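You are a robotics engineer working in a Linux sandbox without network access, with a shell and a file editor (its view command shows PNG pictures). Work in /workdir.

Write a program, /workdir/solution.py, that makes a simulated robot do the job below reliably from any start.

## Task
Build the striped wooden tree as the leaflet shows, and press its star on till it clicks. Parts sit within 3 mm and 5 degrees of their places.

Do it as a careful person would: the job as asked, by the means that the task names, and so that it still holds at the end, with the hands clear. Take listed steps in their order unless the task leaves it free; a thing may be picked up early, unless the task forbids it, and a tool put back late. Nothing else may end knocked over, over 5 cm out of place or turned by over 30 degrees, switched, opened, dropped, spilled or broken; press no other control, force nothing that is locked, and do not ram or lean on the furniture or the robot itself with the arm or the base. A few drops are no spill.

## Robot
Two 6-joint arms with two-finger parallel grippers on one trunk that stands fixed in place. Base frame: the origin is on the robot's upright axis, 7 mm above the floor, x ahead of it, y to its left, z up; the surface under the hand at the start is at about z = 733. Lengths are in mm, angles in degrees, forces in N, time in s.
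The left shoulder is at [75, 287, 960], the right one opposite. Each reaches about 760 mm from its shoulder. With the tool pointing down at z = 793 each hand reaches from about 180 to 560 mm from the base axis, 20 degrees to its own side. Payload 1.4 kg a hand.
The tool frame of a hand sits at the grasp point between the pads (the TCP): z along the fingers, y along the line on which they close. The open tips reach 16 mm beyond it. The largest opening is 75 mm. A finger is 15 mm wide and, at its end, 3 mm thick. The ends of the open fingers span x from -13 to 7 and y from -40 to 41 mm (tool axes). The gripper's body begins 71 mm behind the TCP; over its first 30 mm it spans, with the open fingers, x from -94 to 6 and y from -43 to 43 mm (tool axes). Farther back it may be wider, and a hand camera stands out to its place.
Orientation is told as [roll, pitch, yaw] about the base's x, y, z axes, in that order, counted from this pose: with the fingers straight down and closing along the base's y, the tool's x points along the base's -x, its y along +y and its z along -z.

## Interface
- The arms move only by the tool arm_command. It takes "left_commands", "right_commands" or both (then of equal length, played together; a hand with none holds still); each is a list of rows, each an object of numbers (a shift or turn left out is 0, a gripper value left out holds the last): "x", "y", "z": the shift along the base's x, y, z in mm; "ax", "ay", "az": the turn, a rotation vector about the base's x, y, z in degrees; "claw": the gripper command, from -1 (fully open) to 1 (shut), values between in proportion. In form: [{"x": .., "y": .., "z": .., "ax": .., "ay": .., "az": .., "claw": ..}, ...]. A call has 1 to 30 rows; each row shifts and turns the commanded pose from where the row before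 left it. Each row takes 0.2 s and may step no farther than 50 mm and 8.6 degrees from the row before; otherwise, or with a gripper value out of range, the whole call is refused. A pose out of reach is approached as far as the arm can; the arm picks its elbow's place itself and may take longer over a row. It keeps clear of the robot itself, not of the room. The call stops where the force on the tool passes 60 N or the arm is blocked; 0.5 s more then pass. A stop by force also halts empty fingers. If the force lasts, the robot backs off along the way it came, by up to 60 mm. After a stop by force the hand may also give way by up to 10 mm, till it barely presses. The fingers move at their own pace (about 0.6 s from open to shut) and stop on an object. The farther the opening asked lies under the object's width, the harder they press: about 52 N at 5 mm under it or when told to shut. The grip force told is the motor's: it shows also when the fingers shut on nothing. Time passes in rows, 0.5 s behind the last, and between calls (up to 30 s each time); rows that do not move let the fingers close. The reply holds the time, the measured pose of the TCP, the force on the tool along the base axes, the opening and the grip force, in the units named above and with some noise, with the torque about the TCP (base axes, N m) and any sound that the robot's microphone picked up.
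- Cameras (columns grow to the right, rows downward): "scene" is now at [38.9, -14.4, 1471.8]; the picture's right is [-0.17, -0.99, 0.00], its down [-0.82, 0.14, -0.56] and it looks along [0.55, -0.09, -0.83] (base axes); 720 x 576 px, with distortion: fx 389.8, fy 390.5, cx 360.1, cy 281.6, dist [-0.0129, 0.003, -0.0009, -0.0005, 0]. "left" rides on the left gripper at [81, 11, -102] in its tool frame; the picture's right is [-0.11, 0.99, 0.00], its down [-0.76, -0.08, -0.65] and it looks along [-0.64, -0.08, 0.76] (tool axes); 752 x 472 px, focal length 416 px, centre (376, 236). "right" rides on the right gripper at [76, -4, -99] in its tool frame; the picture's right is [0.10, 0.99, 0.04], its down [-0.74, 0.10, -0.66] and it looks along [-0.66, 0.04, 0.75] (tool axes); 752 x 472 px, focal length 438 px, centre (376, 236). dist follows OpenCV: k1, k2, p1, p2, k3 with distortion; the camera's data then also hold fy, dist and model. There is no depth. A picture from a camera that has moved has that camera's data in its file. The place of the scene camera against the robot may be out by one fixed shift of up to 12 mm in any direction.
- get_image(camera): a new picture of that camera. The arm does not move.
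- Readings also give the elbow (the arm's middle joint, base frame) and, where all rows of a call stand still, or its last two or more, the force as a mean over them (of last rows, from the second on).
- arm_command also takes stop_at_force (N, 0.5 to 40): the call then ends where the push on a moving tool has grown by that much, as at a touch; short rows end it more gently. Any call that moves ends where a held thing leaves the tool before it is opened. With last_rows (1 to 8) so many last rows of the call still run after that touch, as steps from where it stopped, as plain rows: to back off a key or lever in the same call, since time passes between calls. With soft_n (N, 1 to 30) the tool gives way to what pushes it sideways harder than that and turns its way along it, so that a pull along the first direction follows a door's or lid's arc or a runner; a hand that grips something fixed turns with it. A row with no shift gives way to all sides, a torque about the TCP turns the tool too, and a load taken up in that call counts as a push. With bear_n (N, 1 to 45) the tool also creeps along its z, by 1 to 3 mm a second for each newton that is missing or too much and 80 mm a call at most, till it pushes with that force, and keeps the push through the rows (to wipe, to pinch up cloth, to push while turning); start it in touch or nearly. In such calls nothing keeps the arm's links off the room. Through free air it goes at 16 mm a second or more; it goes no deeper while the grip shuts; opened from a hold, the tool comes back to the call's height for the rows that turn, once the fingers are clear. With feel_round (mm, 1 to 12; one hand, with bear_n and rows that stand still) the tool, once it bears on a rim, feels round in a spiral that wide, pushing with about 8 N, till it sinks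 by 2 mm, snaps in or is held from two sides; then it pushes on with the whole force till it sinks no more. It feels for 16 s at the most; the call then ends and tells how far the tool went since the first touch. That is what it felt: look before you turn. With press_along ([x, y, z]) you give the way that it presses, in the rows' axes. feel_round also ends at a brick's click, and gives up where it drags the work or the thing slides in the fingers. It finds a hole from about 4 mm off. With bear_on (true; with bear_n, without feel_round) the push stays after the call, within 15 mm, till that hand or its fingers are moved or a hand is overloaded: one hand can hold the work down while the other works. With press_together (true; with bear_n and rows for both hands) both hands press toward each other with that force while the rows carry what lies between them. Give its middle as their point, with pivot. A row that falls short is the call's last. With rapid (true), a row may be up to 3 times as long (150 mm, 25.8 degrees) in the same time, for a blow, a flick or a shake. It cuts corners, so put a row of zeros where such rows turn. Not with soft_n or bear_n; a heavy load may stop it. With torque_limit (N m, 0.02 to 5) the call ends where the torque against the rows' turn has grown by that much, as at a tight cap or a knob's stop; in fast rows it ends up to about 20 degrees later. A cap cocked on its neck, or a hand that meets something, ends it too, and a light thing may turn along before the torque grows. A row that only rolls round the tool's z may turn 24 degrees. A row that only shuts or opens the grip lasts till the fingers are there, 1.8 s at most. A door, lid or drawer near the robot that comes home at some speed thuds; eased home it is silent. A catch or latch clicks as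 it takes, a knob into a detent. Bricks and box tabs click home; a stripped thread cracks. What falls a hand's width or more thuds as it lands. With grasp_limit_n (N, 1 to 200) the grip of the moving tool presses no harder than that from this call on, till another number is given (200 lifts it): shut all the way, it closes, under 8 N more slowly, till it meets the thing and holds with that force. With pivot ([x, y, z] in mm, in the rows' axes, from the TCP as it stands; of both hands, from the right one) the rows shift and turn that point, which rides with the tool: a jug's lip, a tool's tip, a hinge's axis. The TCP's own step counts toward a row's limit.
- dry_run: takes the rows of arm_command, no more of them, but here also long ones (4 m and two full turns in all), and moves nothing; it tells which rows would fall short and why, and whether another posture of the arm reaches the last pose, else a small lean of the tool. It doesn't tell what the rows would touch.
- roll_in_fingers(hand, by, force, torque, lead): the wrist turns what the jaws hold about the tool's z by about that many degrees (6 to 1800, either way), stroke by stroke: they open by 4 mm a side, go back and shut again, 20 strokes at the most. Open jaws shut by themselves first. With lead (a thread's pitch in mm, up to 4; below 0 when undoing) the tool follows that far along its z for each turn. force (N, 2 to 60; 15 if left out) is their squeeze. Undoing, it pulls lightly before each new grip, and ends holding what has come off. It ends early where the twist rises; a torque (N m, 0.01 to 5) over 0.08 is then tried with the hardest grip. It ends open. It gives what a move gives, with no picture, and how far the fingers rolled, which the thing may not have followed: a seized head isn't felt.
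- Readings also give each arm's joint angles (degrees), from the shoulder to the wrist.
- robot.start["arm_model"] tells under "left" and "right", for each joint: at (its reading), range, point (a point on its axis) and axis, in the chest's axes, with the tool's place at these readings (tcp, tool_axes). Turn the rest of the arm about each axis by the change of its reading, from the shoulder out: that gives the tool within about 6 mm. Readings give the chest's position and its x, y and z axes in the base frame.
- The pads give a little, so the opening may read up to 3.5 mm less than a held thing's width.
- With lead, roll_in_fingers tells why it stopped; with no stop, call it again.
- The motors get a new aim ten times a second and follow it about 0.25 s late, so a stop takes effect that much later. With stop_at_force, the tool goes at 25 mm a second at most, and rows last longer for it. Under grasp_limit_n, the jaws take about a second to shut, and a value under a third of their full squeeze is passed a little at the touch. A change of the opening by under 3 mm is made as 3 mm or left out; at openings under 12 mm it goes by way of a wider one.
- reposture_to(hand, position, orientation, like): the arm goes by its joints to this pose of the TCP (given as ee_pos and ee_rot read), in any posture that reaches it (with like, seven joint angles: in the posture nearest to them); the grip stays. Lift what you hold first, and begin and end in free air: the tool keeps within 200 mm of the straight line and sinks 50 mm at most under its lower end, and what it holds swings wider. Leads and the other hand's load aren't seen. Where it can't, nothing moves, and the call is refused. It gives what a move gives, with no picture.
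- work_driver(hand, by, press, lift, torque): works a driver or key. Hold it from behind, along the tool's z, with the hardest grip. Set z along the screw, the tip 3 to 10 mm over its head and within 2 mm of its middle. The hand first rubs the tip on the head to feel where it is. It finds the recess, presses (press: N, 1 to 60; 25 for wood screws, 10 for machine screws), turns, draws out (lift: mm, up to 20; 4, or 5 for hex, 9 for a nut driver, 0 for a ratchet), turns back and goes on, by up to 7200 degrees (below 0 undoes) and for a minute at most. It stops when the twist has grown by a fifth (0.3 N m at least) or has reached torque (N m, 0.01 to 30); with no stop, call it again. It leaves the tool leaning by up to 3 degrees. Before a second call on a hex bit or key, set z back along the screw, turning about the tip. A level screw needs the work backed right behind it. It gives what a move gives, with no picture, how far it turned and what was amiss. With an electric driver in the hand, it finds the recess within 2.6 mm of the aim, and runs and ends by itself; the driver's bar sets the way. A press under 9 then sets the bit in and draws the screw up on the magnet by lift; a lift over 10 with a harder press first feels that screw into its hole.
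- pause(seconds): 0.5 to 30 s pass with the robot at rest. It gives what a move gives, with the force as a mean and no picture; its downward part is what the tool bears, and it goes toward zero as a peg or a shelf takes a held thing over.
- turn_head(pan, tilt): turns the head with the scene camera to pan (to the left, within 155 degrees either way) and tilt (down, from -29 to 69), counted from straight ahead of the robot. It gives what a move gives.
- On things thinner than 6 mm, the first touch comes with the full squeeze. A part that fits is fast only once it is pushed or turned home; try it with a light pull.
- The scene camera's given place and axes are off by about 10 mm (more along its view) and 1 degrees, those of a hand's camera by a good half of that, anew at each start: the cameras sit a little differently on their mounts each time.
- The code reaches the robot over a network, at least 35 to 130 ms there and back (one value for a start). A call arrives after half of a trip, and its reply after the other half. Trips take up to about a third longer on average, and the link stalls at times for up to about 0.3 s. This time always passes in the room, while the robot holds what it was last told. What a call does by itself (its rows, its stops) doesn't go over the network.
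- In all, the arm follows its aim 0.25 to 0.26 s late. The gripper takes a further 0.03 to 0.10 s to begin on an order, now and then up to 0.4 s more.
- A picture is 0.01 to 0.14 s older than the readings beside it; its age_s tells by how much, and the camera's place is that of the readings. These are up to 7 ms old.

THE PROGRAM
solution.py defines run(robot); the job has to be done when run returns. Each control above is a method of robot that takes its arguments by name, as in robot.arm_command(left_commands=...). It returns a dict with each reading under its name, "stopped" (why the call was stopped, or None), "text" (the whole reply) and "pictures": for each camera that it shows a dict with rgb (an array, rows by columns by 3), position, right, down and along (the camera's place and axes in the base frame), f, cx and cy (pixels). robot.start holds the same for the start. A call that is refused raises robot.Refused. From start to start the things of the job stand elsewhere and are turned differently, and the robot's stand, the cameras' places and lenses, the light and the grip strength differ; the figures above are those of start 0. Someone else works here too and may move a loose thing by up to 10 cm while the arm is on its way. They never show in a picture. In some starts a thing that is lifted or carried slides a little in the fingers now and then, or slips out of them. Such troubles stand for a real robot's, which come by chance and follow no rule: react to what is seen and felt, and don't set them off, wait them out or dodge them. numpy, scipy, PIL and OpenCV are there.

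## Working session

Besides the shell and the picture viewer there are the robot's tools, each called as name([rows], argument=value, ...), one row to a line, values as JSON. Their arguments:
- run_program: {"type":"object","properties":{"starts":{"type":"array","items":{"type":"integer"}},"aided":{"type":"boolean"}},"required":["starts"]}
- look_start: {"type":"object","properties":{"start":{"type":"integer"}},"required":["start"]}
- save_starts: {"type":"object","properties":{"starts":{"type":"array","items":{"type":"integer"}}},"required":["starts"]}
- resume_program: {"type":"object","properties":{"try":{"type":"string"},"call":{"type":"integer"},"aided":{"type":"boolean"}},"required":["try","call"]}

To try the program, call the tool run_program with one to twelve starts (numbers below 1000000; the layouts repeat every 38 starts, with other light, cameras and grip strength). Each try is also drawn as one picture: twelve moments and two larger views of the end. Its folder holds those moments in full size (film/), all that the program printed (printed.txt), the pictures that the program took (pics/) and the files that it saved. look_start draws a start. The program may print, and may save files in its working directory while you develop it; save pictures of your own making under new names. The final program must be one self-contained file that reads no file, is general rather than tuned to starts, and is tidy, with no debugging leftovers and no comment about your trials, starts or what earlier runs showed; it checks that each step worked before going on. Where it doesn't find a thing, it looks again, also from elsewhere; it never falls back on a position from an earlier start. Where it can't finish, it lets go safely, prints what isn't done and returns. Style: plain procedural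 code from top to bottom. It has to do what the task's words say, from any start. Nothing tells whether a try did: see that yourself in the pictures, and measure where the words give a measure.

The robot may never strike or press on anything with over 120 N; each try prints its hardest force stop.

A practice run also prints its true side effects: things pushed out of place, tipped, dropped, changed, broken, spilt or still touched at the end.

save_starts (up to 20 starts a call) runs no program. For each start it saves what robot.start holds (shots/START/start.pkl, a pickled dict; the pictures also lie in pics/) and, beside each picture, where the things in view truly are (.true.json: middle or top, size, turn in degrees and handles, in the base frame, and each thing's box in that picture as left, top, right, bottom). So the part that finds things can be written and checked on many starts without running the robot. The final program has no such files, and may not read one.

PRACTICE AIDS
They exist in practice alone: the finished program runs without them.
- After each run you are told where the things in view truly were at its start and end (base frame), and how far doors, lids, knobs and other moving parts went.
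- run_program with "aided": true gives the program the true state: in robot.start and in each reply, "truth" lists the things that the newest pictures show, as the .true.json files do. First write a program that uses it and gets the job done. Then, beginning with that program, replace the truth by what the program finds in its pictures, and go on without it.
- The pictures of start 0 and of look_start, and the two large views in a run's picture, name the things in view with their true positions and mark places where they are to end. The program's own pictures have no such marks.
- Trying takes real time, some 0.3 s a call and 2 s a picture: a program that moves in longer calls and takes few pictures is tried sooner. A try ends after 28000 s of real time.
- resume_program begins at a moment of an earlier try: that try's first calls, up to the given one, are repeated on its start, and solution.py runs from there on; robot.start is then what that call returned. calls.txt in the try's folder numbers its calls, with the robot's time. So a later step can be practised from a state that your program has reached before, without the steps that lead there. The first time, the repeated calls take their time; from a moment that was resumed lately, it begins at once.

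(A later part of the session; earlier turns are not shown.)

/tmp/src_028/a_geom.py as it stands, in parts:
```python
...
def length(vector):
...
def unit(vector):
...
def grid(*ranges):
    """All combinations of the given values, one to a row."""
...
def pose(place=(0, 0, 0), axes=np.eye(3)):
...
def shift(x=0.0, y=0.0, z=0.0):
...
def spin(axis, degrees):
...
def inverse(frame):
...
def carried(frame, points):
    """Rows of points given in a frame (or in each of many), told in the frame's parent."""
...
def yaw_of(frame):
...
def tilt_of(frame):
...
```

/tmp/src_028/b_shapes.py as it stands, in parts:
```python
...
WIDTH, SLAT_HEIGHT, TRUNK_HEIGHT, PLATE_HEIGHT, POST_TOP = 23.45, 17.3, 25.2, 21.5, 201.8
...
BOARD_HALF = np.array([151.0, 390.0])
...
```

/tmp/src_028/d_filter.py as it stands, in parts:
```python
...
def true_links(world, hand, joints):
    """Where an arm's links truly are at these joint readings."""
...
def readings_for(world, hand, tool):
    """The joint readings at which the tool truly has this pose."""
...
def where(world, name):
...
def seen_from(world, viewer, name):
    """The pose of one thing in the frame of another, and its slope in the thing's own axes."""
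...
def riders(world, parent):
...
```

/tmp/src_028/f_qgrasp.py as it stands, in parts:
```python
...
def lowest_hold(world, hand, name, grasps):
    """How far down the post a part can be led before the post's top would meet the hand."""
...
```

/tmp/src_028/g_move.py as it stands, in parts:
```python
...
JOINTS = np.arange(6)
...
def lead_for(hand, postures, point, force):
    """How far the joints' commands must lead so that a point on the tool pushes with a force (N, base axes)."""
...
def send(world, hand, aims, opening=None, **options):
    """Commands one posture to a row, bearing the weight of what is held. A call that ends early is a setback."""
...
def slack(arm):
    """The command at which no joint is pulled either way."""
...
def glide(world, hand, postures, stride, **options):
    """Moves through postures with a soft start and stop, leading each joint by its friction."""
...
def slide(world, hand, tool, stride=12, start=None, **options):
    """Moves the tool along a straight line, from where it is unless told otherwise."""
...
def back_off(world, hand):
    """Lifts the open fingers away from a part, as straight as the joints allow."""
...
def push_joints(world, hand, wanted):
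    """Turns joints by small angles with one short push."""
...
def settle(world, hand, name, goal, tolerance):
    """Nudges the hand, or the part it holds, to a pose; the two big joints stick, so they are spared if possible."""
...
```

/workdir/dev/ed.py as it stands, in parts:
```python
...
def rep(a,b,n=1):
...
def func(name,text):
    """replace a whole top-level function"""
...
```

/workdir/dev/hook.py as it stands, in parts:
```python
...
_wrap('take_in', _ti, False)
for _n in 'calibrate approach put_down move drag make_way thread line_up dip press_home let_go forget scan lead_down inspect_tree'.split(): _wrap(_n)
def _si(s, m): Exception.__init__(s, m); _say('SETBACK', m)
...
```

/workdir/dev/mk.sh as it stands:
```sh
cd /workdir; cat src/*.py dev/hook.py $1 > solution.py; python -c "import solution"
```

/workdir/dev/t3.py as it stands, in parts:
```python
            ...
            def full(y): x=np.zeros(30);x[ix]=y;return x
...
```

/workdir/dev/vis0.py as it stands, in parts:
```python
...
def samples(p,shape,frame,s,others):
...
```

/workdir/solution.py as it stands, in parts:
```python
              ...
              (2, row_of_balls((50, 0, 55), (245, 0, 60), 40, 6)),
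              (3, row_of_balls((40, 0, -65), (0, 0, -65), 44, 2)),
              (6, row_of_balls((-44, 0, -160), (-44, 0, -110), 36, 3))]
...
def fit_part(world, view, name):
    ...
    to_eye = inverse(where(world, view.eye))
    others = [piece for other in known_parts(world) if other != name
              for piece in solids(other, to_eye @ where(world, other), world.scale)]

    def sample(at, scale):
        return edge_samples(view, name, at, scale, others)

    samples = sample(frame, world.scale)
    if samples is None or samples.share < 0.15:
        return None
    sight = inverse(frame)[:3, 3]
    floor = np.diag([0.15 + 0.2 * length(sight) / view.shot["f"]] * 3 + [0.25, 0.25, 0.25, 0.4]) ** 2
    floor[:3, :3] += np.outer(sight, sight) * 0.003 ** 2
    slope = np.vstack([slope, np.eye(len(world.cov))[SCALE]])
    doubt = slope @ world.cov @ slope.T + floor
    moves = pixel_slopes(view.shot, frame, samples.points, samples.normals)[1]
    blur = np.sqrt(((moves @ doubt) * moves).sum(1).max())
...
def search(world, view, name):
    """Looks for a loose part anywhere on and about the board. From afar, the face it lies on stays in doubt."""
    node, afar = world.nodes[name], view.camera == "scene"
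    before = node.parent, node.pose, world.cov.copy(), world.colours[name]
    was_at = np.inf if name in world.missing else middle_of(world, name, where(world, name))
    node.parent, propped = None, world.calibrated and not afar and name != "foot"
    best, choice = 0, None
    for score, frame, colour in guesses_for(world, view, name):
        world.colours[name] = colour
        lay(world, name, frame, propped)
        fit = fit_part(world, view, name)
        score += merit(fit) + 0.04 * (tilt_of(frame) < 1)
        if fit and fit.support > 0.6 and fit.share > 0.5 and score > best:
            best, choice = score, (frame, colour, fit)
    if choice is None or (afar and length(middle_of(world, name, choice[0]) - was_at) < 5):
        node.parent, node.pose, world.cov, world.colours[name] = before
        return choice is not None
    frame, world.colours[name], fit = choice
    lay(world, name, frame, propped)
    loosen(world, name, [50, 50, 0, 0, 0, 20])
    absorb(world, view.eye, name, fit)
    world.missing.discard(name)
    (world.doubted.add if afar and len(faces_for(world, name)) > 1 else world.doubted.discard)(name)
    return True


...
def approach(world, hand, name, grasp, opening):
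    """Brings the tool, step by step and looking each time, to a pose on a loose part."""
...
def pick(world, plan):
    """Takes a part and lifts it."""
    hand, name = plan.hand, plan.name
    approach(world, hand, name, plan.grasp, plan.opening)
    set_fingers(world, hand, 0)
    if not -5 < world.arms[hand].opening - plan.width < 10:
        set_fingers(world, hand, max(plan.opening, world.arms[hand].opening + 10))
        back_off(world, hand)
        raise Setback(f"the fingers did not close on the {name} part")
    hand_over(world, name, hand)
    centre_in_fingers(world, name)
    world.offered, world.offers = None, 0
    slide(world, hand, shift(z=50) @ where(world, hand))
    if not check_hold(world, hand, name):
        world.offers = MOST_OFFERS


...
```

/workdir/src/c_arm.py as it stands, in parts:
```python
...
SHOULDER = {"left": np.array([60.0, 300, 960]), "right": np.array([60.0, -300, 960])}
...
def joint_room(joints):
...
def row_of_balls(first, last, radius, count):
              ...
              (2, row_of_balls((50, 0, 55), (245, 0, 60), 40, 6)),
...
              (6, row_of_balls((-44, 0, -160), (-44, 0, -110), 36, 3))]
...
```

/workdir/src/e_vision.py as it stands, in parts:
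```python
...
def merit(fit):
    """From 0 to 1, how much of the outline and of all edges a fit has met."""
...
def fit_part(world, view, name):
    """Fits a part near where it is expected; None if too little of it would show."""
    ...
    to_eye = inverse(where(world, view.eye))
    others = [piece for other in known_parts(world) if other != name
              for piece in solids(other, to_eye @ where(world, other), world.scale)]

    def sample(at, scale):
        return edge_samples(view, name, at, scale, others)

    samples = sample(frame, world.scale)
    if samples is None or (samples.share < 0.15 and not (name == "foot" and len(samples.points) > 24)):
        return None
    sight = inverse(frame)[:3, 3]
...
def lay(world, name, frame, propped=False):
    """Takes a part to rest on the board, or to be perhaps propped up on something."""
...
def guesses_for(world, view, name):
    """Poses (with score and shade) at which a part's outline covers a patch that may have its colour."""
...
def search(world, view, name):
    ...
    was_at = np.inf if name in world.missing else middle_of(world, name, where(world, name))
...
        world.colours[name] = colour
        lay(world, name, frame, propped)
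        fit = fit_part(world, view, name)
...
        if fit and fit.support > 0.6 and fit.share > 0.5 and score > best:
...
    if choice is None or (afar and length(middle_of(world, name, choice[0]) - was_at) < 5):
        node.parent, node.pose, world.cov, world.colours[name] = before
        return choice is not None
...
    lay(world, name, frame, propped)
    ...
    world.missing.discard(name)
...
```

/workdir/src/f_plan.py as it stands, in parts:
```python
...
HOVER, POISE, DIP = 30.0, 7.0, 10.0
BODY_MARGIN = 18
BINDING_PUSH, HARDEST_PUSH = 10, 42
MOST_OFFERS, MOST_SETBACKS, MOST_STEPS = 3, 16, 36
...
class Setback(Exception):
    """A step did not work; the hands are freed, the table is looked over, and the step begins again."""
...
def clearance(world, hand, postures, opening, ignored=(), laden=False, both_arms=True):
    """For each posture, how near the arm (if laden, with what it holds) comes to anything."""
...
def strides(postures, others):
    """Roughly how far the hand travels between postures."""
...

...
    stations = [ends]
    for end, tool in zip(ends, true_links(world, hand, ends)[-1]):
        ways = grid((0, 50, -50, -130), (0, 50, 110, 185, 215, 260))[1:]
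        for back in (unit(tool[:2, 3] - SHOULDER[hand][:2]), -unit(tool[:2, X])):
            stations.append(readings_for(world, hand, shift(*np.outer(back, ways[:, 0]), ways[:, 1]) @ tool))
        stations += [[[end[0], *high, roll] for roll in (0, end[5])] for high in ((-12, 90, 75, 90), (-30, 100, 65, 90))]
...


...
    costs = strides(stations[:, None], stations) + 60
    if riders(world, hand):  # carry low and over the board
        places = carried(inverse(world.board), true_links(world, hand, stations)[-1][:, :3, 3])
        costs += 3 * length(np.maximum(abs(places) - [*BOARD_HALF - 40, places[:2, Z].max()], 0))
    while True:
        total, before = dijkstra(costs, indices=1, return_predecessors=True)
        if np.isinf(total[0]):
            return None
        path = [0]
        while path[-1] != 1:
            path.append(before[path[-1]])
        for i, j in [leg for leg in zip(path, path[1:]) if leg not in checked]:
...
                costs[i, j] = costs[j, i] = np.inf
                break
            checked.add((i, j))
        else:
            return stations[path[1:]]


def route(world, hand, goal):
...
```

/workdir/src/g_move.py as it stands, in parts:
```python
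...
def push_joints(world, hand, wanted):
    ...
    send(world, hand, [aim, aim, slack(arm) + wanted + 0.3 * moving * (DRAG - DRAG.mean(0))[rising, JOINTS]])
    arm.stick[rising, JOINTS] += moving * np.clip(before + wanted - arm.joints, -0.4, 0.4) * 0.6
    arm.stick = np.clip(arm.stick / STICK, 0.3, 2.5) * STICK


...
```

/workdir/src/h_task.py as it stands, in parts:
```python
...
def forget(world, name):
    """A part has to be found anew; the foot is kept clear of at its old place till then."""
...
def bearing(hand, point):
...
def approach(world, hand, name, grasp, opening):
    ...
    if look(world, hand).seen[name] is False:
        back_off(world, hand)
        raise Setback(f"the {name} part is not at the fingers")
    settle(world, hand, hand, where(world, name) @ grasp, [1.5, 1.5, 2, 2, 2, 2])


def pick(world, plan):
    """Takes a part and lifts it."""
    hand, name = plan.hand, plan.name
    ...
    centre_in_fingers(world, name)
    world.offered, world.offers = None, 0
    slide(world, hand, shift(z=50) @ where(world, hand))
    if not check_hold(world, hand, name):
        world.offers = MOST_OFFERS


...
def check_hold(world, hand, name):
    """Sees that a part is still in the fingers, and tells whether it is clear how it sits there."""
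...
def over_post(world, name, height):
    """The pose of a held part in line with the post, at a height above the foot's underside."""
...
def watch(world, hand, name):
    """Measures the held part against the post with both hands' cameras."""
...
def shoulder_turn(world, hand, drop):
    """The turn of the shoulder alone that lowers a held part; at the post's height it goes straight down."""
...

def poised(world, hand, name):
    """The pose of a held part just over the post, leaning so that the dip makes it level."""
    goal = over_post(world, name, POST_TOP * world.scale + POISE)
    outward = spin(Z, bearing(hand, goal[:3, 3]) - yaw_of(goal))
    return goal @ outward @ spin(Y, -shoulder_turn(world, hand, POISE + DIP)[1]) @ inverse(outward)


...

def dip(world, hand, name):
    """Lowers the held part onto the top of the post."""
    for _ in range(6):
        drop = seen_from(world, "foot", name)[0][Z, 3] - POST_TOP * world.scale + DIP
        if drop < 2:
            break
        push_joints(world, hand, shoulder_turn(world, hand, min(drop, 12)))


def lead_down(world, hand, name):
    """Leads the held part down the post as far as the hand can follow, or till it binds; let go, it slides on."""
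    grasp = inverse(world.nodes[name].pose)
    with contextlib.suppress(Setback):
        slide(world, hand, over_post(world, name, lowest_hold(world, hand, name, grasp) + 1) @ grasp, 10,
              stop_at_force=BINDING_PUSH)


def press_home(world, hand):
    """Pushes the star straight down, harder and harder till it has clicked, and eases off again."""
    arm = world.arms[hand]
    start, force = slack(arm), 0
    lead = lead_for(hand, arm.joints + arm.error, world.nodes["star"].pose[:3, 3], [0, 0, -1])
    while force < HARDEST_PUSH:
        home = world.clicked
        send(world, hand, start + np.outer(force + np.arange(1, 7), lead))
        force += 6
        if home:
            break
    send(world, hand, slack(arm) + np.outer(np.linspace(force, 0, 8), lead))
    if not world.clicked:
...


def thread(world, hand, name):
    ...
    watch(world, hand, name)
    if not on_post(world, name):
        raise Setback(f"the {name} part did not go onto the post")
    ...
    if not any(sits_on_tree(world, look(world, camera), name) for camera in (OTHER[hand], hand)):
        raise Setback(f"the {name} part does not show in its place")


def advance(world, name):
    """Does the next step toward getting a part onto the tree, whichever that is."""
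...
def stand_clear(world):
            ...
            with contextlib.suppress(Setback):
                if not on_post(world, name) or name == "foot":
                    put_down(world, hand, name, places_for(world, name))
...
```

View /workdir/dev/a.png

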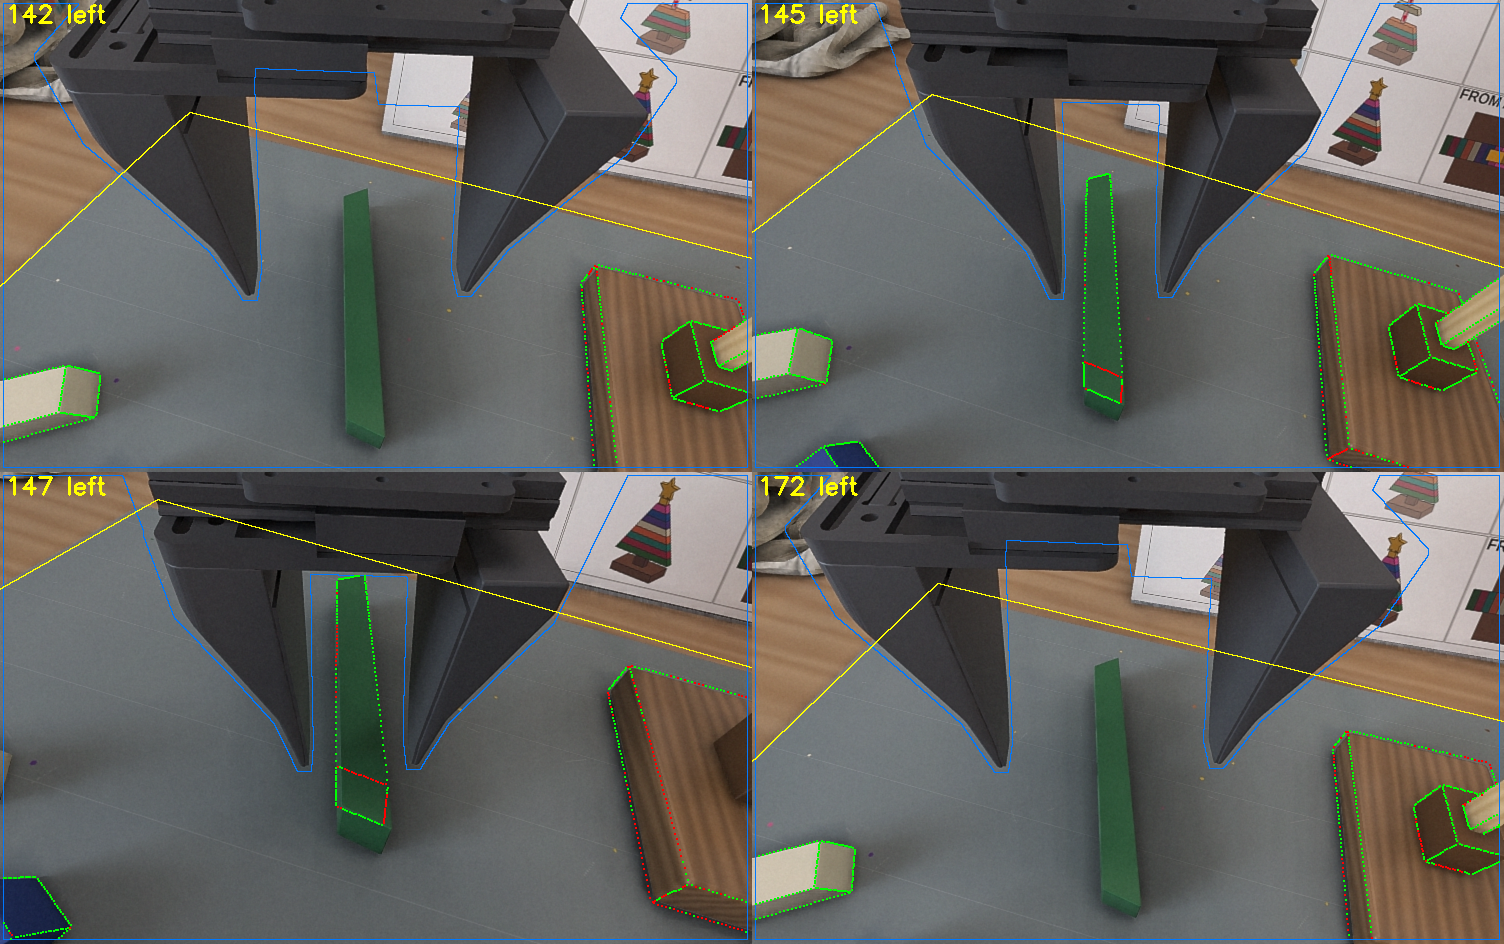

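```bash
cd /workdir && cat dev/ed.py && cp -r src /tmp/src_028 && cat > /tmp/e.py <<'EOF'
exec(open('/workdir/dev/ed.py').read())
# wrist motor
rep("(3, row_of_balls((40, 0, -65), (0, 0, -65), 44, 2)),","(3, row_of_balls((62, 0, -72), (0, 0, -65), 44, 3)),")
# partial views of the post
rep("if samples is None or samples.share < 0.15:","if samples is None or (samples.share < 0.15 and not (name == \"foot\" and len(samples.points) > 24)):")
# search: flat first
rep("""    node.parent, propped = None, world.calibrated and not afar and name != "foot"
    best, choice = 0, None
    for score, frame, colour in guesses_for(world, view, name):
        world.colours[name] = colour
        lay(world, name, frame, propped)
        fit = fit_part(world, view, name)
        score += merit(fit) + 0.04 * (tilt_of(frame) < 1)
        if fit and fit.support > 0.6 and fit.share > 0.5 and score > best:
            best, choice = score, (frame, colour, fit)
""","""    node.parent, best, choice = None, 0, None
    for (score, frame, colour), propped in itertools.product(
            guesses_for(world, view, name), {False, world.calibrated and not afar and name != "foot"}):
        world.colours[name] = colour
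        lay(world, name, frame, propped)
        fit = fit_part(world, view, name)
        score += merit(fit) + 0.04 * (tilt_of(frame) < 1) - 0.06 * propped
        if fit and fit.support > 0.6 and fit.share > 0.5 and score > best:
            best, choice = score, (frame, colour, propped, fit)
""")
rep("frame, world.colours[name], fit = choice","frame, world.colours[name], propped, fit = choice")
rep("""        back_off(world, hand)
        raise Setback(f"the fingers did not close""","""        back_off(world, hand)
        forget(world, name)
        raise Setback(f"the fingers did not close""")
# route with a fallback to smaller margins
func('route','''def stations_for(world, hand, ends):
    """The two ends of a way, and postures by which the arm may get clear of them."""
    stations = [ends]
    for end, tool in zip(ends, true_links(world, hand, ends)[-1]):
        ways = grid((0, 50, -50, -130), (0, 50, 110, 185, 215, 260))[1:]
        for back in (unit(tool[:2, 3] - SHOULDER[hand][:2]), -unit(tool[:2, X])):
            stations.append(readings_for(world, hand, shift(*np.outer(back, ways[:, 0]), ways[:, 1]) @ tool))
        stations += [[[end[0], *high, roll] for roll in (0, end[5])] for high in ((-12, 90, 75, 90), (-30, 100, 65, 90))]
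        stations.append(end + np.pad(grid((-8, 8), (-10, -25)), ((0, 0), (0, 4))))
    return np.vstack(stations)


def clear_way(world, hand, stations, gaps, margin):
    """The shortest way by stations from the first to the second that keeps a margin between its ends; or None."""
    usable = np.r_[True, True, (gaps[2:] > margin / 2) & (joint_room(stations[2:]) > 3)]
    stations, checked = stations[usable], set()
    costs = strides(stations[:, None], stations) + 60
    if riders(world, hand):  # carry low and over the board
        places = carried(inverse(world.board), true_links(world, hand, stations)[-1][:, :3, 3])
        costs += 3 * length(np.maximum(abs(places) - [*BOARD_HALF - 40, places[:2, Z].max()], 0))
    while True:
        total, before = dijkstra(costs, indices=1, return_predecessors=True)
        if np.isinf(total[0]):
            return None
        path = [0]
        while path[-1] != 1:
            path.append(before[path[-1]])
        for i, j in [leg for leg in zip(path, path[1:]) if leg not in checked]:
            postures = np.linspace(stations[i], stations[j], int(costs[i, j] / min(18, 2 * margin)))
            wanted = (np.minimum(gaps[:2], 0.6 * gaps[:2]) - 1 + 0.08 * strides(postures[:, None], stations[:2])).min(1)
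            if (clearance(world, hand, postures, world.arms[hand].opening, laden=True) < np.minimum(wanted, margin)).any():
                costs[i, j] = costs[j, i] = np.inf
                break
            checked.add((i, j))
        else:
            return stations[path[1:]]


def route(world, hand, goal):
    """Postures that lead from where the arm is to the goal, as well clear of everything as may be."""
    stations = stations_for(world, hand, np.array([world.arms[hand].joints, goal]))
    gaps = clearance(world, hand, stations, world.arms[hand].opening, laden=True)
    if gaps[1] < -5 or joint_room(goal) < 0:
        raise Setback(f"the {hand} arm has no room where it is to go")
    for margin in (25, 12, 4):
        way = clear_way(world, hand, stations, gaps, margin)
        if way is not None:
            return way
    raise Setback(f"the {hand} arm has no clear way")
''')
EOF
python /tmp/e.py && grep -n "options" src/*.py && python dev/t18.py '028_*' | tail -15; python dev/t14.py '028_*' | tail -12
```

```text
import glob
def rep(a,b,n=1):
    hits=[(f,open(f).read()) for f in sorted(glob.glob('/workdir/src/*.py'))]
    hits=[(f,s) for f,s in hits if a in s]
    c=sum(s.count(a) for f,s in hits)
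    if c==0 or (n and c!=n): print('!!! MATCHES',c,repr(a[:90]));return
    for f,s in hits: open(f,'w').write(s.replace(a,b))
def func(name,text):
    """replace a whole top-level function"""
    import re
    for f in sorted(glob.glob('/workdir/src/*.py')):
        s=open(f).read();m=re.search(r'^def %s\(.*?(?=\n\n\n|\Z)'%name,s,re.S|re.M)
        if m:
            t=text.strip('\n');rest=s[m.end():]
            if not t: s=(s[:m.start()].rstrip('\n')+(rest or '\n'))
            else: s=s[:m.start()]+t+(rest or '\n')
            open(f,'w').write(s);return
    print('!!! NO FUNC',name)
src/f_plan.py:151:def cramp(world, hand, postures, opening, least, ample, **options):
src/f_plan.py:156:        gaps = clearance(world, hand, postures[room > 4], opening, **options)
src/g_move.py:46:def send(world, hand, aims, opening=None, **options):
src/g_move.py:60:        take_in(world, world.robot.arm_command(**{hand + "_commands": rows[first:first + 30]}, **options))
src/g_move.py:80:def glide(world, hand, postures, stride, **options):
src/g_move.py:91:    send(world, hand, np.vstack([aims, aims[-1]]), **options)
src/g_move.py:109:def slide(world, hand, tool, stride=12, start=None, **options):
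src/g_move.py:114:    glide(world, hand, postures, stride, **options)
028 229 508 l [29. 74. 40. 71.]  [ 0.2  0.  -8.3    2 8 13* 20 | F [-1.  1.] d [ -6.   2. -11.   2.   2.  -1.]
028 230 797 r [ 44.  50.  59. 111.]  [-0.   0.1 -3.5 -  4 9 18 21 27 31 5B | F [-2.  1.] d [-1.  0.  0. -0.  1. -0.]
028 230 816 r [ 46.  46.  61. 112.]  [ 0.2 -0.1 -6.8 -  6 14 19 24 28 33 37 | F [-2. -0.] d [ -5.  -0. -18.  -2.   3.   1.]
028 240 635 r [ 29.  78.  33. 107.]  [-0.4 -0.1 -8.8 -  2 9 16* 21 | F [ 0. -2.] d [ -2.  -5. -11.  -3.   1.   0.]
028 243 451 l [25. 78. 43. 91.]  [ -0.1   0.2 -11.  1 | F [-0. -0.] d [-0.  0. -1.  0.  0. -0.]
028 244 464 r [ 23.  81.  40. 115.]  [-0.   0.5 -8.5 -  3 8 14 20* 24 | F [2. 1.] d [ -6.   0. -18.  -2.   2.   1.]
028 249 631 r [ 35.  64.  51. 120.]  [ 0.3  0.5 -8.1 -  2 8 14 20* 23 | F [1. 0.] d [ -4.  -0. -17.  -2.   3.   1.]
028 250 618 r [24. 81. 27. 90.]  [ -0.5  -0.6 -10.  4 8* 15 | F [-0.  0.] d [-3. -1. -9. -1.  1.  0.]
028 252 609 l [25. 83. 27. 82.]  [  0.1  -0.5 -10.  3 9 16 20* 2B | F [-0. -0.] d [-2.  1. -4.  1.  1. -0.]
028 252 621 l [26. 83. 28. 82.]  [  0.1  -0.7 -12.  5 | F [-0. -1.] d [-1.  0. -2.  0.  0. -0.]
028 256 718 r [ 41.  56.  51. 123.]  [-0.2 -0.3 -7.9    0 7 12* 18 | F [0. 0.] d [ -4.  -1. -13.  -1.   2.   1.]
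t244 308 cream in -10.5 tilt [1.  1.4 0.2] dz -56 of -84 [] F [0.1, 0.2, -0.8] [-0.4, 0.2, 0.5]
t249 115 trunk in 17.0 tilt [ 0.7 -2.9  0.8] dz -5 of -135 ['row 6'] F [0.1, -0.1, -0.7] [-2.0, 0.6, 3.2]
t249 328 teal in 49.5 tilt [-0.4 -0.8 -0.2] dz -11 of -121 ['row 7'] F [0.9, 0.0, -0.9] [-0.5, -1.9, -1.5]
t249 464 purple in -23.8 tilt [-7.3  6.2 -0.4] dz -7 of -58 ['row 15'] F [-0.7, -1.9, -0.8] [-1.5, -1.5, -2.4]
t250 246 trunk in 0.6 tilt [ 0.7  2.  -0.2] dz -45 of -98 ['row 13'] F [1.8, -1.0, -1.0] [-1.0, -0.5, 3.7]
t250 285 green in 69.1 tilt [-1.6  1.4  0.3] dz -126 of -159 [] F [-0.2, -0.4, -2.9] [-1.1, -0.5, 0.9]
t250 317 red in 3.1 tilt [-0.6  0.9 -0. ] dz -67 of -93 [] F [0.7, 0.9, -1.0] [0.2, -0.5, 0.8]
t250 381 teal in 55.1 tilt [-1.1  0.8 -0.3] dz -98 of -128 [] F [0.2, 0.6, -0.6] [-0.2, -1.1, 1.1]
t250 580 pink in -10.8 tilt [-0.5  0.7 -0.3] dz -8 of -43 ['row 7'] F [0.0, 0.5, -0.3] [-2.0, -1.6, 3.2]
t252 161 green in -66.7 tilt [-1.3 -1.9 -0. ] dz -9 of -149 ['row 7'] F [0.3, -1.0, -0.2] [-0.5, -1.4, 0.8]
t252 249 red in -31.6 tilt [-2.8  2.4 -1.4] dz -5 of -136 ['row 9'] F [0.5, -1.0, -0.7] [-2.2, -0.1, 3.2]
86 tilt  [0.5 1.  1.9 0.5 1.1 1.9 0.2 0.4 0.9] lag [ 4.2 17.8 22.9]
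```

```bash
cd /workdir && cat > /tmp/e.py <<'EOF'
exec(open('/workdir/dev/ed.py').read())
rep("def send(world, hand, aims, opening=None, **options):","def send(world, hand, aims, opening=None):")
rep('rows[first:first + 30]}, **options))','rows[first:first + 30]}))')
rep("def glide(world, hand, postures, stride, **options):","def glide(world, hand, postures, stride):")
rep("np.vstack([aims, aims[-1]]), **options)","np.vstack([aims, aims[-1]]))")
rep("start=None, **options):","start=None):")
rep("glide(world, hand, postures, stride, **options)","glide(world, hand, postures, stride)")
rep("BINDING_PUSH, HARDEST_PUSH = 10, 42","WIGGLE_PUSH, HARDEST_PUSH = 4, 42")
rep("""    arm.stick[rising, JOINTS] += moving""","""    if "leant on" in world.reply["text"]:
        raise Setback(f"the {hand} arm touches something")
    arm.stick[rising, JOINTS] += moving""")
func('on_post','''def sunk(world, name):
    """How far a part's underside is below the top of the post."""
    return POST_TOP * world.scale - seen_from(world, "foot", name)[0][Z, 3]


def off_axis(world, name):
    return length(seen_from(world, "foot", name)[0][:2, 3])


def on_post(world, name):
    return name != "foot" and sunk(world, name) > 5.5 and off_axis(world, name) < 6
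''')
func('poised','''def poised(world, hand, name):
    """The pose of a held part just over the post, set back and leaning so that the dip makes it right."""
    goal = over_post(world, name, POST_TOP * world.scale + POISE)
    outward = spin(Z, bearing(hand, goal[:3, 3]) - yaw_of(goal))
    return goal @ outward @ shift(-1) @ spin(Y, -shoulder_turn(world, hand, POISE + DIP)[1]) @ inverse(outward)
''')
func('dip','''def wiggle(world, hand, name, sideways):
    """Pushes the held part lightly down, and to all sides in turn."""
    arm = world.arms[hand]
    angles = np.radians(bearing(hand, where(world, name)[:3, 3]) + 180 + np.r_[0, range(0, 361, 45)])
    forces = np.c_[sideways * np.cos(angles), sideways * np.sin(angles), np.full(len(angles), -WIGGLE_PUSH)]
    forces = np.vstack([forces, [0, 0, -WIGGLE_PUSH], [0, 0, 0]])
    send(world, hand, slack(arm) + lead_for(hand, arm.joints, world.nodes[name].pose[:3, 3], forces))


def dip(world, hand, name):
    """Lowers the held part onto the top of the post, with a wiggle where it catches on the tip."""
    arm = world.arms[hand]
    stick = arm.stick.copy()
    for sideways in (0, 0, 2, 0, 3, 0):
        drop = DIP - sunk(world, name)
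        if drop < 3 or off_axis(world, name) > 3 + max(sunk(world, name), 0):
            break
        if sideways:
            wiggle(world, hand, name, sideways)
        else:
            push_joints(world, hand, shoulder_turn(world, hand, min(drop, 12)))
    arm.stick = np.minimum(arm.stick, stick)
    if sunk(world, name) > 5 and off_axis(world, name) > 2.5:
        height = POST_TOP * world.scale - max(sunk(world, name), DIP)
        settle(world, hand, name, over_post(world, name, height), [2, 2, 3, 2.5, 2.5, 3])
''')
func('lead_down','''def lead_down(world, hand, name):
    """Leads the held part down the post as far as the hand can follow, or till it binds; let go, it slides on."""
    grasp, top = inverse(world.nodes[name].pose), POST_TOP * world.scale
    first, last = sunk(world, name), top - lowest_hold(world, hand, name, grasp) - 1
    with contextlib.suppress(Setback):
        for depth in np.linspace(first, last, max(int((last - first) / 45 + 1.9), 1))[1:]:
            slide(world, hand, over_post(world, name, top - depth) @ grasp, 10)
            if sunk(world, name) < depth - 18:
                break
''')
func('press_home','''def press_home(world, hand):
    """Pushes the star straight down, harder and harder till it has clicked, and eases off again."""
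    arm = world.arms[hand]
    start, force, home = slack(arm), 0, False
    lead = lead_for(hand, arm.joints + arm.error, world.nodes["star"].pose[:3, 3], [0, 0, -1])
    with contextlib.suppress(Setback):
        while force < HARDEST_PUSH and not home:
            home = world.clicked
            send(world, hand, start + np.outer(force + np.arange(1, 7), lead))
            force += 6
        send(world, hand, slack(arm) + np.outer(np.linspace(force, 0, 8), lead))
''')
rep("""    dip(world, hand, name)
    watch(world, hand, name)
    if not on_post(world, name):
        raise Setback(f"the {name} part did not go onto the post")
""","""    try:
        dip(world, hand, name)
        watch(world, hand, name)
        if not on_post(world, name):
            raise Setback(f"the {name} part did not go onto the post")
    except Setback:
        slide(world, hand, over_post(world, name, POST_TOP * world.scale + HOVER) @ inverse(world.nodes[name].pose), 8)
        raise
""")
rep("""        raise Setback(f"the {name} part does not show in its place")
""","""        raise Setback(f"the {name} part does not show in its place")
    if name == "star" and not world.clicked:
        raise Setback("the star did not click")
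""")
rep("""    world.offered, world.offers = None, 0
    slide(world, hand, shift(z=50) @ where(world, hand))
    if not check_hold(world, hand, name):
        world.offers = MOST_OFFERS
""","""    world.offers = 0
    if not on_post(world, name):
        world.offered = None
        slide(world, hand, shift(z=50) @ where(world, hand))
        if not check_hold(world, hand, name):
            world.offers = MOST_OFFERS
""")
rep('"""Takes a part and lifts it."""','"""Takes a part and lifts it, unless it is on the post already."""')
rep('if not on_post(world, name) or name == "foot":','if not on_post(world, name):')
EOF
python /tmp/e.py && sh dev/mk.sh && cat dev/t7.py | head -40; cat dev/x_drop.py
```

```text
exec(open('/workdir/dev/load.py').read())
def truth_world(st):
    start=pickle.load(open(f'shots/{st}/start.pkl','rb'));T=truths(st)
    w=new_world(SimpleNamespace(start=start))
    w.scale=T['board']['size'][0]/780;w.level=T['board']['foot_top_z'][0]+6;w.board=shift(*T['board']['centre'][:2])@spin(Z,(T['board']['yaw']+180)%180-90)
    for n in PARTS:
        if n in T: w.nodes[n].pose=shift(*T[n]['centre'][:2],w.level)@spin(Z,T[n]['yaw'])
    for h in HANDS: w.arms[h].joints=REST[h]
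    return w
if __name__=='__main__':
  for st in list(map(int,sys.argv[1:])) or [s for s in range(38) if "board" in truths(s)]:
    if 'board' not in truths(st): continue
    w=truth_world(st);t0=time.time()
    if 'foot' not in known_parts(w): continue
    w.peg=inverse(w.board)@where(w,'star') if 'star' in known_parts(w) else None;now=effort_after(w,'foot',where(w,'foot'))
    P=places_for(w,'foot');g=moving_grasp(w,'foot',P)
    msg='%2d now %3.0f '%(st,now)
    if g and g.cost<now:
        S=setting_down(w,g.hand,'foot',g.grasp[None],*P)[1]
        msg+='->%3.0f (%3.0f,%3.0f,%3.0f)g%2.0f'%(g.cost,*S[0][:2,3],yaw_of(S[0]),free_room(w,'foot',S[:1])[0][0]);w.nodes['foot'].pose=S[0]
    else: msg+='stay' if g else 'STUCK'
    for n in ORDER:
        if n in known_parts(w):
            g=direct_grasp(w,n)
            if g is None:
                P=places_for(w,n);g=moving_grasp(w,n,P)
                msg+=' %s(%.0f,%.0f,%.0f)'%(n,*where(w,n)[:2,3],yaw_of(where(w,n)))+(':%.0f t%.0f l%.0f'%(g.cost,np.degrees(np.arcsin(abs(g.grasp[:2,1]).min())),np.degrees(np.arcsin(g.grasp[2,1]))) if g else ':***')
            elif (fall:=lowest_hold(w,g.hand,n,g.grasp)-seat_of(w,n))>30 or n=='trunk': msg+=' [%s t%.0f f%.0f]'%(n,np.degrees(np.arcsin(-g.grasp[2,0])),fall)
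        w.nodes[n].parent='foot';w.nodes[n].pose=shift(z=seat_of(w,n))
    print(msg,'%.0fs'%(time.time()-t0),flush=True)
# drops the trunk and the star first, then runs the whole job
_adv = advance
_done = set()
def advance(w, name):
    if name in ('trunk', 'star') and name not in _done and name not in w.missing and w.stand is not None and not any(riders(w, x) for x in HANDS):
        _done.add(name)
        rng = np.random.default_rng(int(abs(w.robot.start['left_ee_pos'][0]) * 10))
        plan = best_grasp(w, name, lambda h, g: abs(g[:, X, Z]) * 10, ASKEW[:1])
        if plan:
            pick(w, plan); h = plan.hand; g = inverse(w.nodes[name].pose)
            P = np.array([p @ shift(z=42) @ spin(Z, way) @ spin(X, r) @ g for p in free_places(w, name) for way in (0, 180) for r in (66, -66)])
            J = readings_for(w, h, P); c = cramp(w, h, J, 40, 5, 30, ignored=[name]) + rng.random(len(P)) * 2
            if np.isfinite(c.min()):
                go(w, h, J[c.argmin()]); let_go(w, h, name, 16); forget(w, name); _say('=== DROPPED', name)
            return
    return _adv(w, name)
```

```bash
cd /workdir && cat > /tmp/e.py <<'EOF'
exec(open('/workdir/dev/ed.py').read())
rep("""    hand, name = plan.hand, plan.name
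    approach(""","""    hand, name = plan.hand, plan.name
    world.offered, world.offers = name if on_post(world, name) else None, 0
    approach(""")
rep("""    world.offers = 0
    if not on_post(world, name):
        world.offered = None
        slide(""","""    if not world.offered:
        slide(""")
EOF
python /tmp/e.py && sed -i 's/lead_down inspect_tree/lead_down inspect_tree wiggle/' dev/hook.py && sh dev/mk.sh && grep -n "def wiggle\|def clear_way\|def sunk" solution.py && (OMP_NUM_THREADS=1 python dev/t7.py 0 1 2 3 4 5 6 7 8 9 10 11 12 13 14 15 16 17 18 > /tmp/a.txt & OMP_NUM_THREADS=1 python dev/t7.py 19 20 21 22 23 24 25 26 27 28 29 30 31 32 33 34 35 36 37 > /tmp/b.txt; wait; cat /tmp/a.txt /tmp/b.txt | cut -c1-170)
```

```text
1036:def clear_way(world, hand, stations, gaps, margin):
1777:def sunk(world, name):
1831:def wiggle(world, hand, name, sideways):
 0 now  25 -> 10 (470,-20,180)g34 [trunk t50 f55] 8s
 1 now  31 stay [trunk t-28 f33] orange(207,100,-84):6 t18 l0 15s
 2 now  57 -> 29 (530,-20,168)g18 [trunk t50 f52] [green t35 f41] red(630,-274,106):4 t18 l0 10s
 3 now  23 ->  5 (440, 90, 36)g18 [trunk t-28 f31] 6s
 4 now  83 -> 30 (420,120,-168)g10 [trunk t50 f58] teal(623,-307,-105):4 t18 l0 8s
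 5 now  53 -> 13 (380, 20,  0)g33 [trunk t41 f70] [green t35 f44] 8s
 6 now  74 -> 42 (360, 80,180)g33 [trunk t50 f62] [green t28 f58] pink(195,-133,-105):18 t0 l-20 22s
 7 now  31 -> 10 (400, 60,  0)g27 [trunk t-28 f32] [teal t20 f40] 9s
 8 now 138 ->  5 (390, 50,  0)g36 [trunk t50 f47] 8s
 9 now  53 ->  6 (410, 60, 36)g27 [trunk t-28 f37] 9s
10 now  31 -> 30 (390,-70,-36)g45 [trunk t-20 f45] red(211,-372,-88):7 t35 l0 [teal t46 f45] 16s
11 now  23 ->  8 (410,-90,  0)g54 [trunk t-20 f48] 9s
12 now  47 -> 30 (340,120, 36)g42 [trunk t-10 f41] blue(206,199,78):7 t18 l0 15s
13 now  30 -> 15 (400, 60,180)g40 [trunk t-28 f39] [green t28 f57] 10s
14 now  26 ->  6 (520,  0,  0)g50 [trunk t50 f56] 7s
15 now  56 -> 27 (530,120,-24)g37 [trunk t50 f53] pink(485,-340,-113):2 t0 l0 9s
16 now  65 -> 26 (450,  0,180)g20 [trunk t50 f54] green(611,-134,-85):5 t18 l0 [red t28 f38] 10s
17 now  36 ->  8 (460, 70, 36)g18 [trunk t-28 f30] 10s
18 now  32 -> 31 (420,-70,144)g50 [trunk t-20 f40] blue(203,-78,-94):9 t35 l0 17s
19 now   9 ->  7 (430, 60,  0)g38 [trunk t-28 f34] [red t20 f46] 10s
20 now 101 -> 53 (510, 10,  0)g41 [trunk t50 f64] [red t46 f42] cream(461,250,124):3 t0 l0 pink(714,-150,-28):9 t35 l0 15s
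21 now  68 -> 28 (480,  0,  0)g20 [trunk t50 f51] teal(610,-290,77):8 t18 l0 10s
22 now  61 -> 21 (480, 60, 36)g18 [trunk t50 f60] [red t35 f53] 7s
23 now 142 -> 24 (480, 50,-144)g17 [trunk t50 f60] [red t35 f31] [teal t46 f64] 8s
24 now  77 -> 28 (430,-20,  0)g30 [trunk t46 f60] blue(240,-64,-178):1 t0 l0 16s
26 now  41 ->  9 (530,-70,180)g44 [trunk t50 f55] [red t20 f58] 8s
27 now  61 -> 16 (370,-10,168)g13 [trunk t35 f73] [green t35 f43] [teal t10 f33] 10s
28 now 139 -> 19 (440,100,-144)g23 [trunk t28 f90] [red t35 f48] 8s
29 now  19 ->  7 (390, 20,-168)g47 [trunk t50 f55] 9s
30 now  54 -> 14 (430,120,-144)g22 [trunk t46 f60] [green t46 f56] [teal t46 f43] 5s
31 now  52 -> 10 (400,  0,180)g12 [trunk t50 f55] 9s
32 now  60 -> 44 (410,-40,-36)g36 [trunk t-20 f37] [green t46 f54] teal(226,-153,75):11 t20 l-12 19s
33 now 153 -> 29 (530,-60,-12)g22 [trunk t50 f57] teal(440,-253,-70):0 t0 l0 11s
34 now  83 -> 53 (310,-120,180)g23 [trunk t-28 f36] [green t10 f39] teal(507,-159,-86):10 t0 l12 orange(213,294,94):6 t18 l0 22s
35 now 143 -> 12 (410, 30,-168)g21 [trunk t46 f63] [green t35 f47] 9s
36 now  23 ->  7 (490, 30,  0)g38 [trunk t46 f61] 9s
37 now  38 ->  9 (360, 80,180)g23 [trunk t-28 f34] [green t35 f44] 9s
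```

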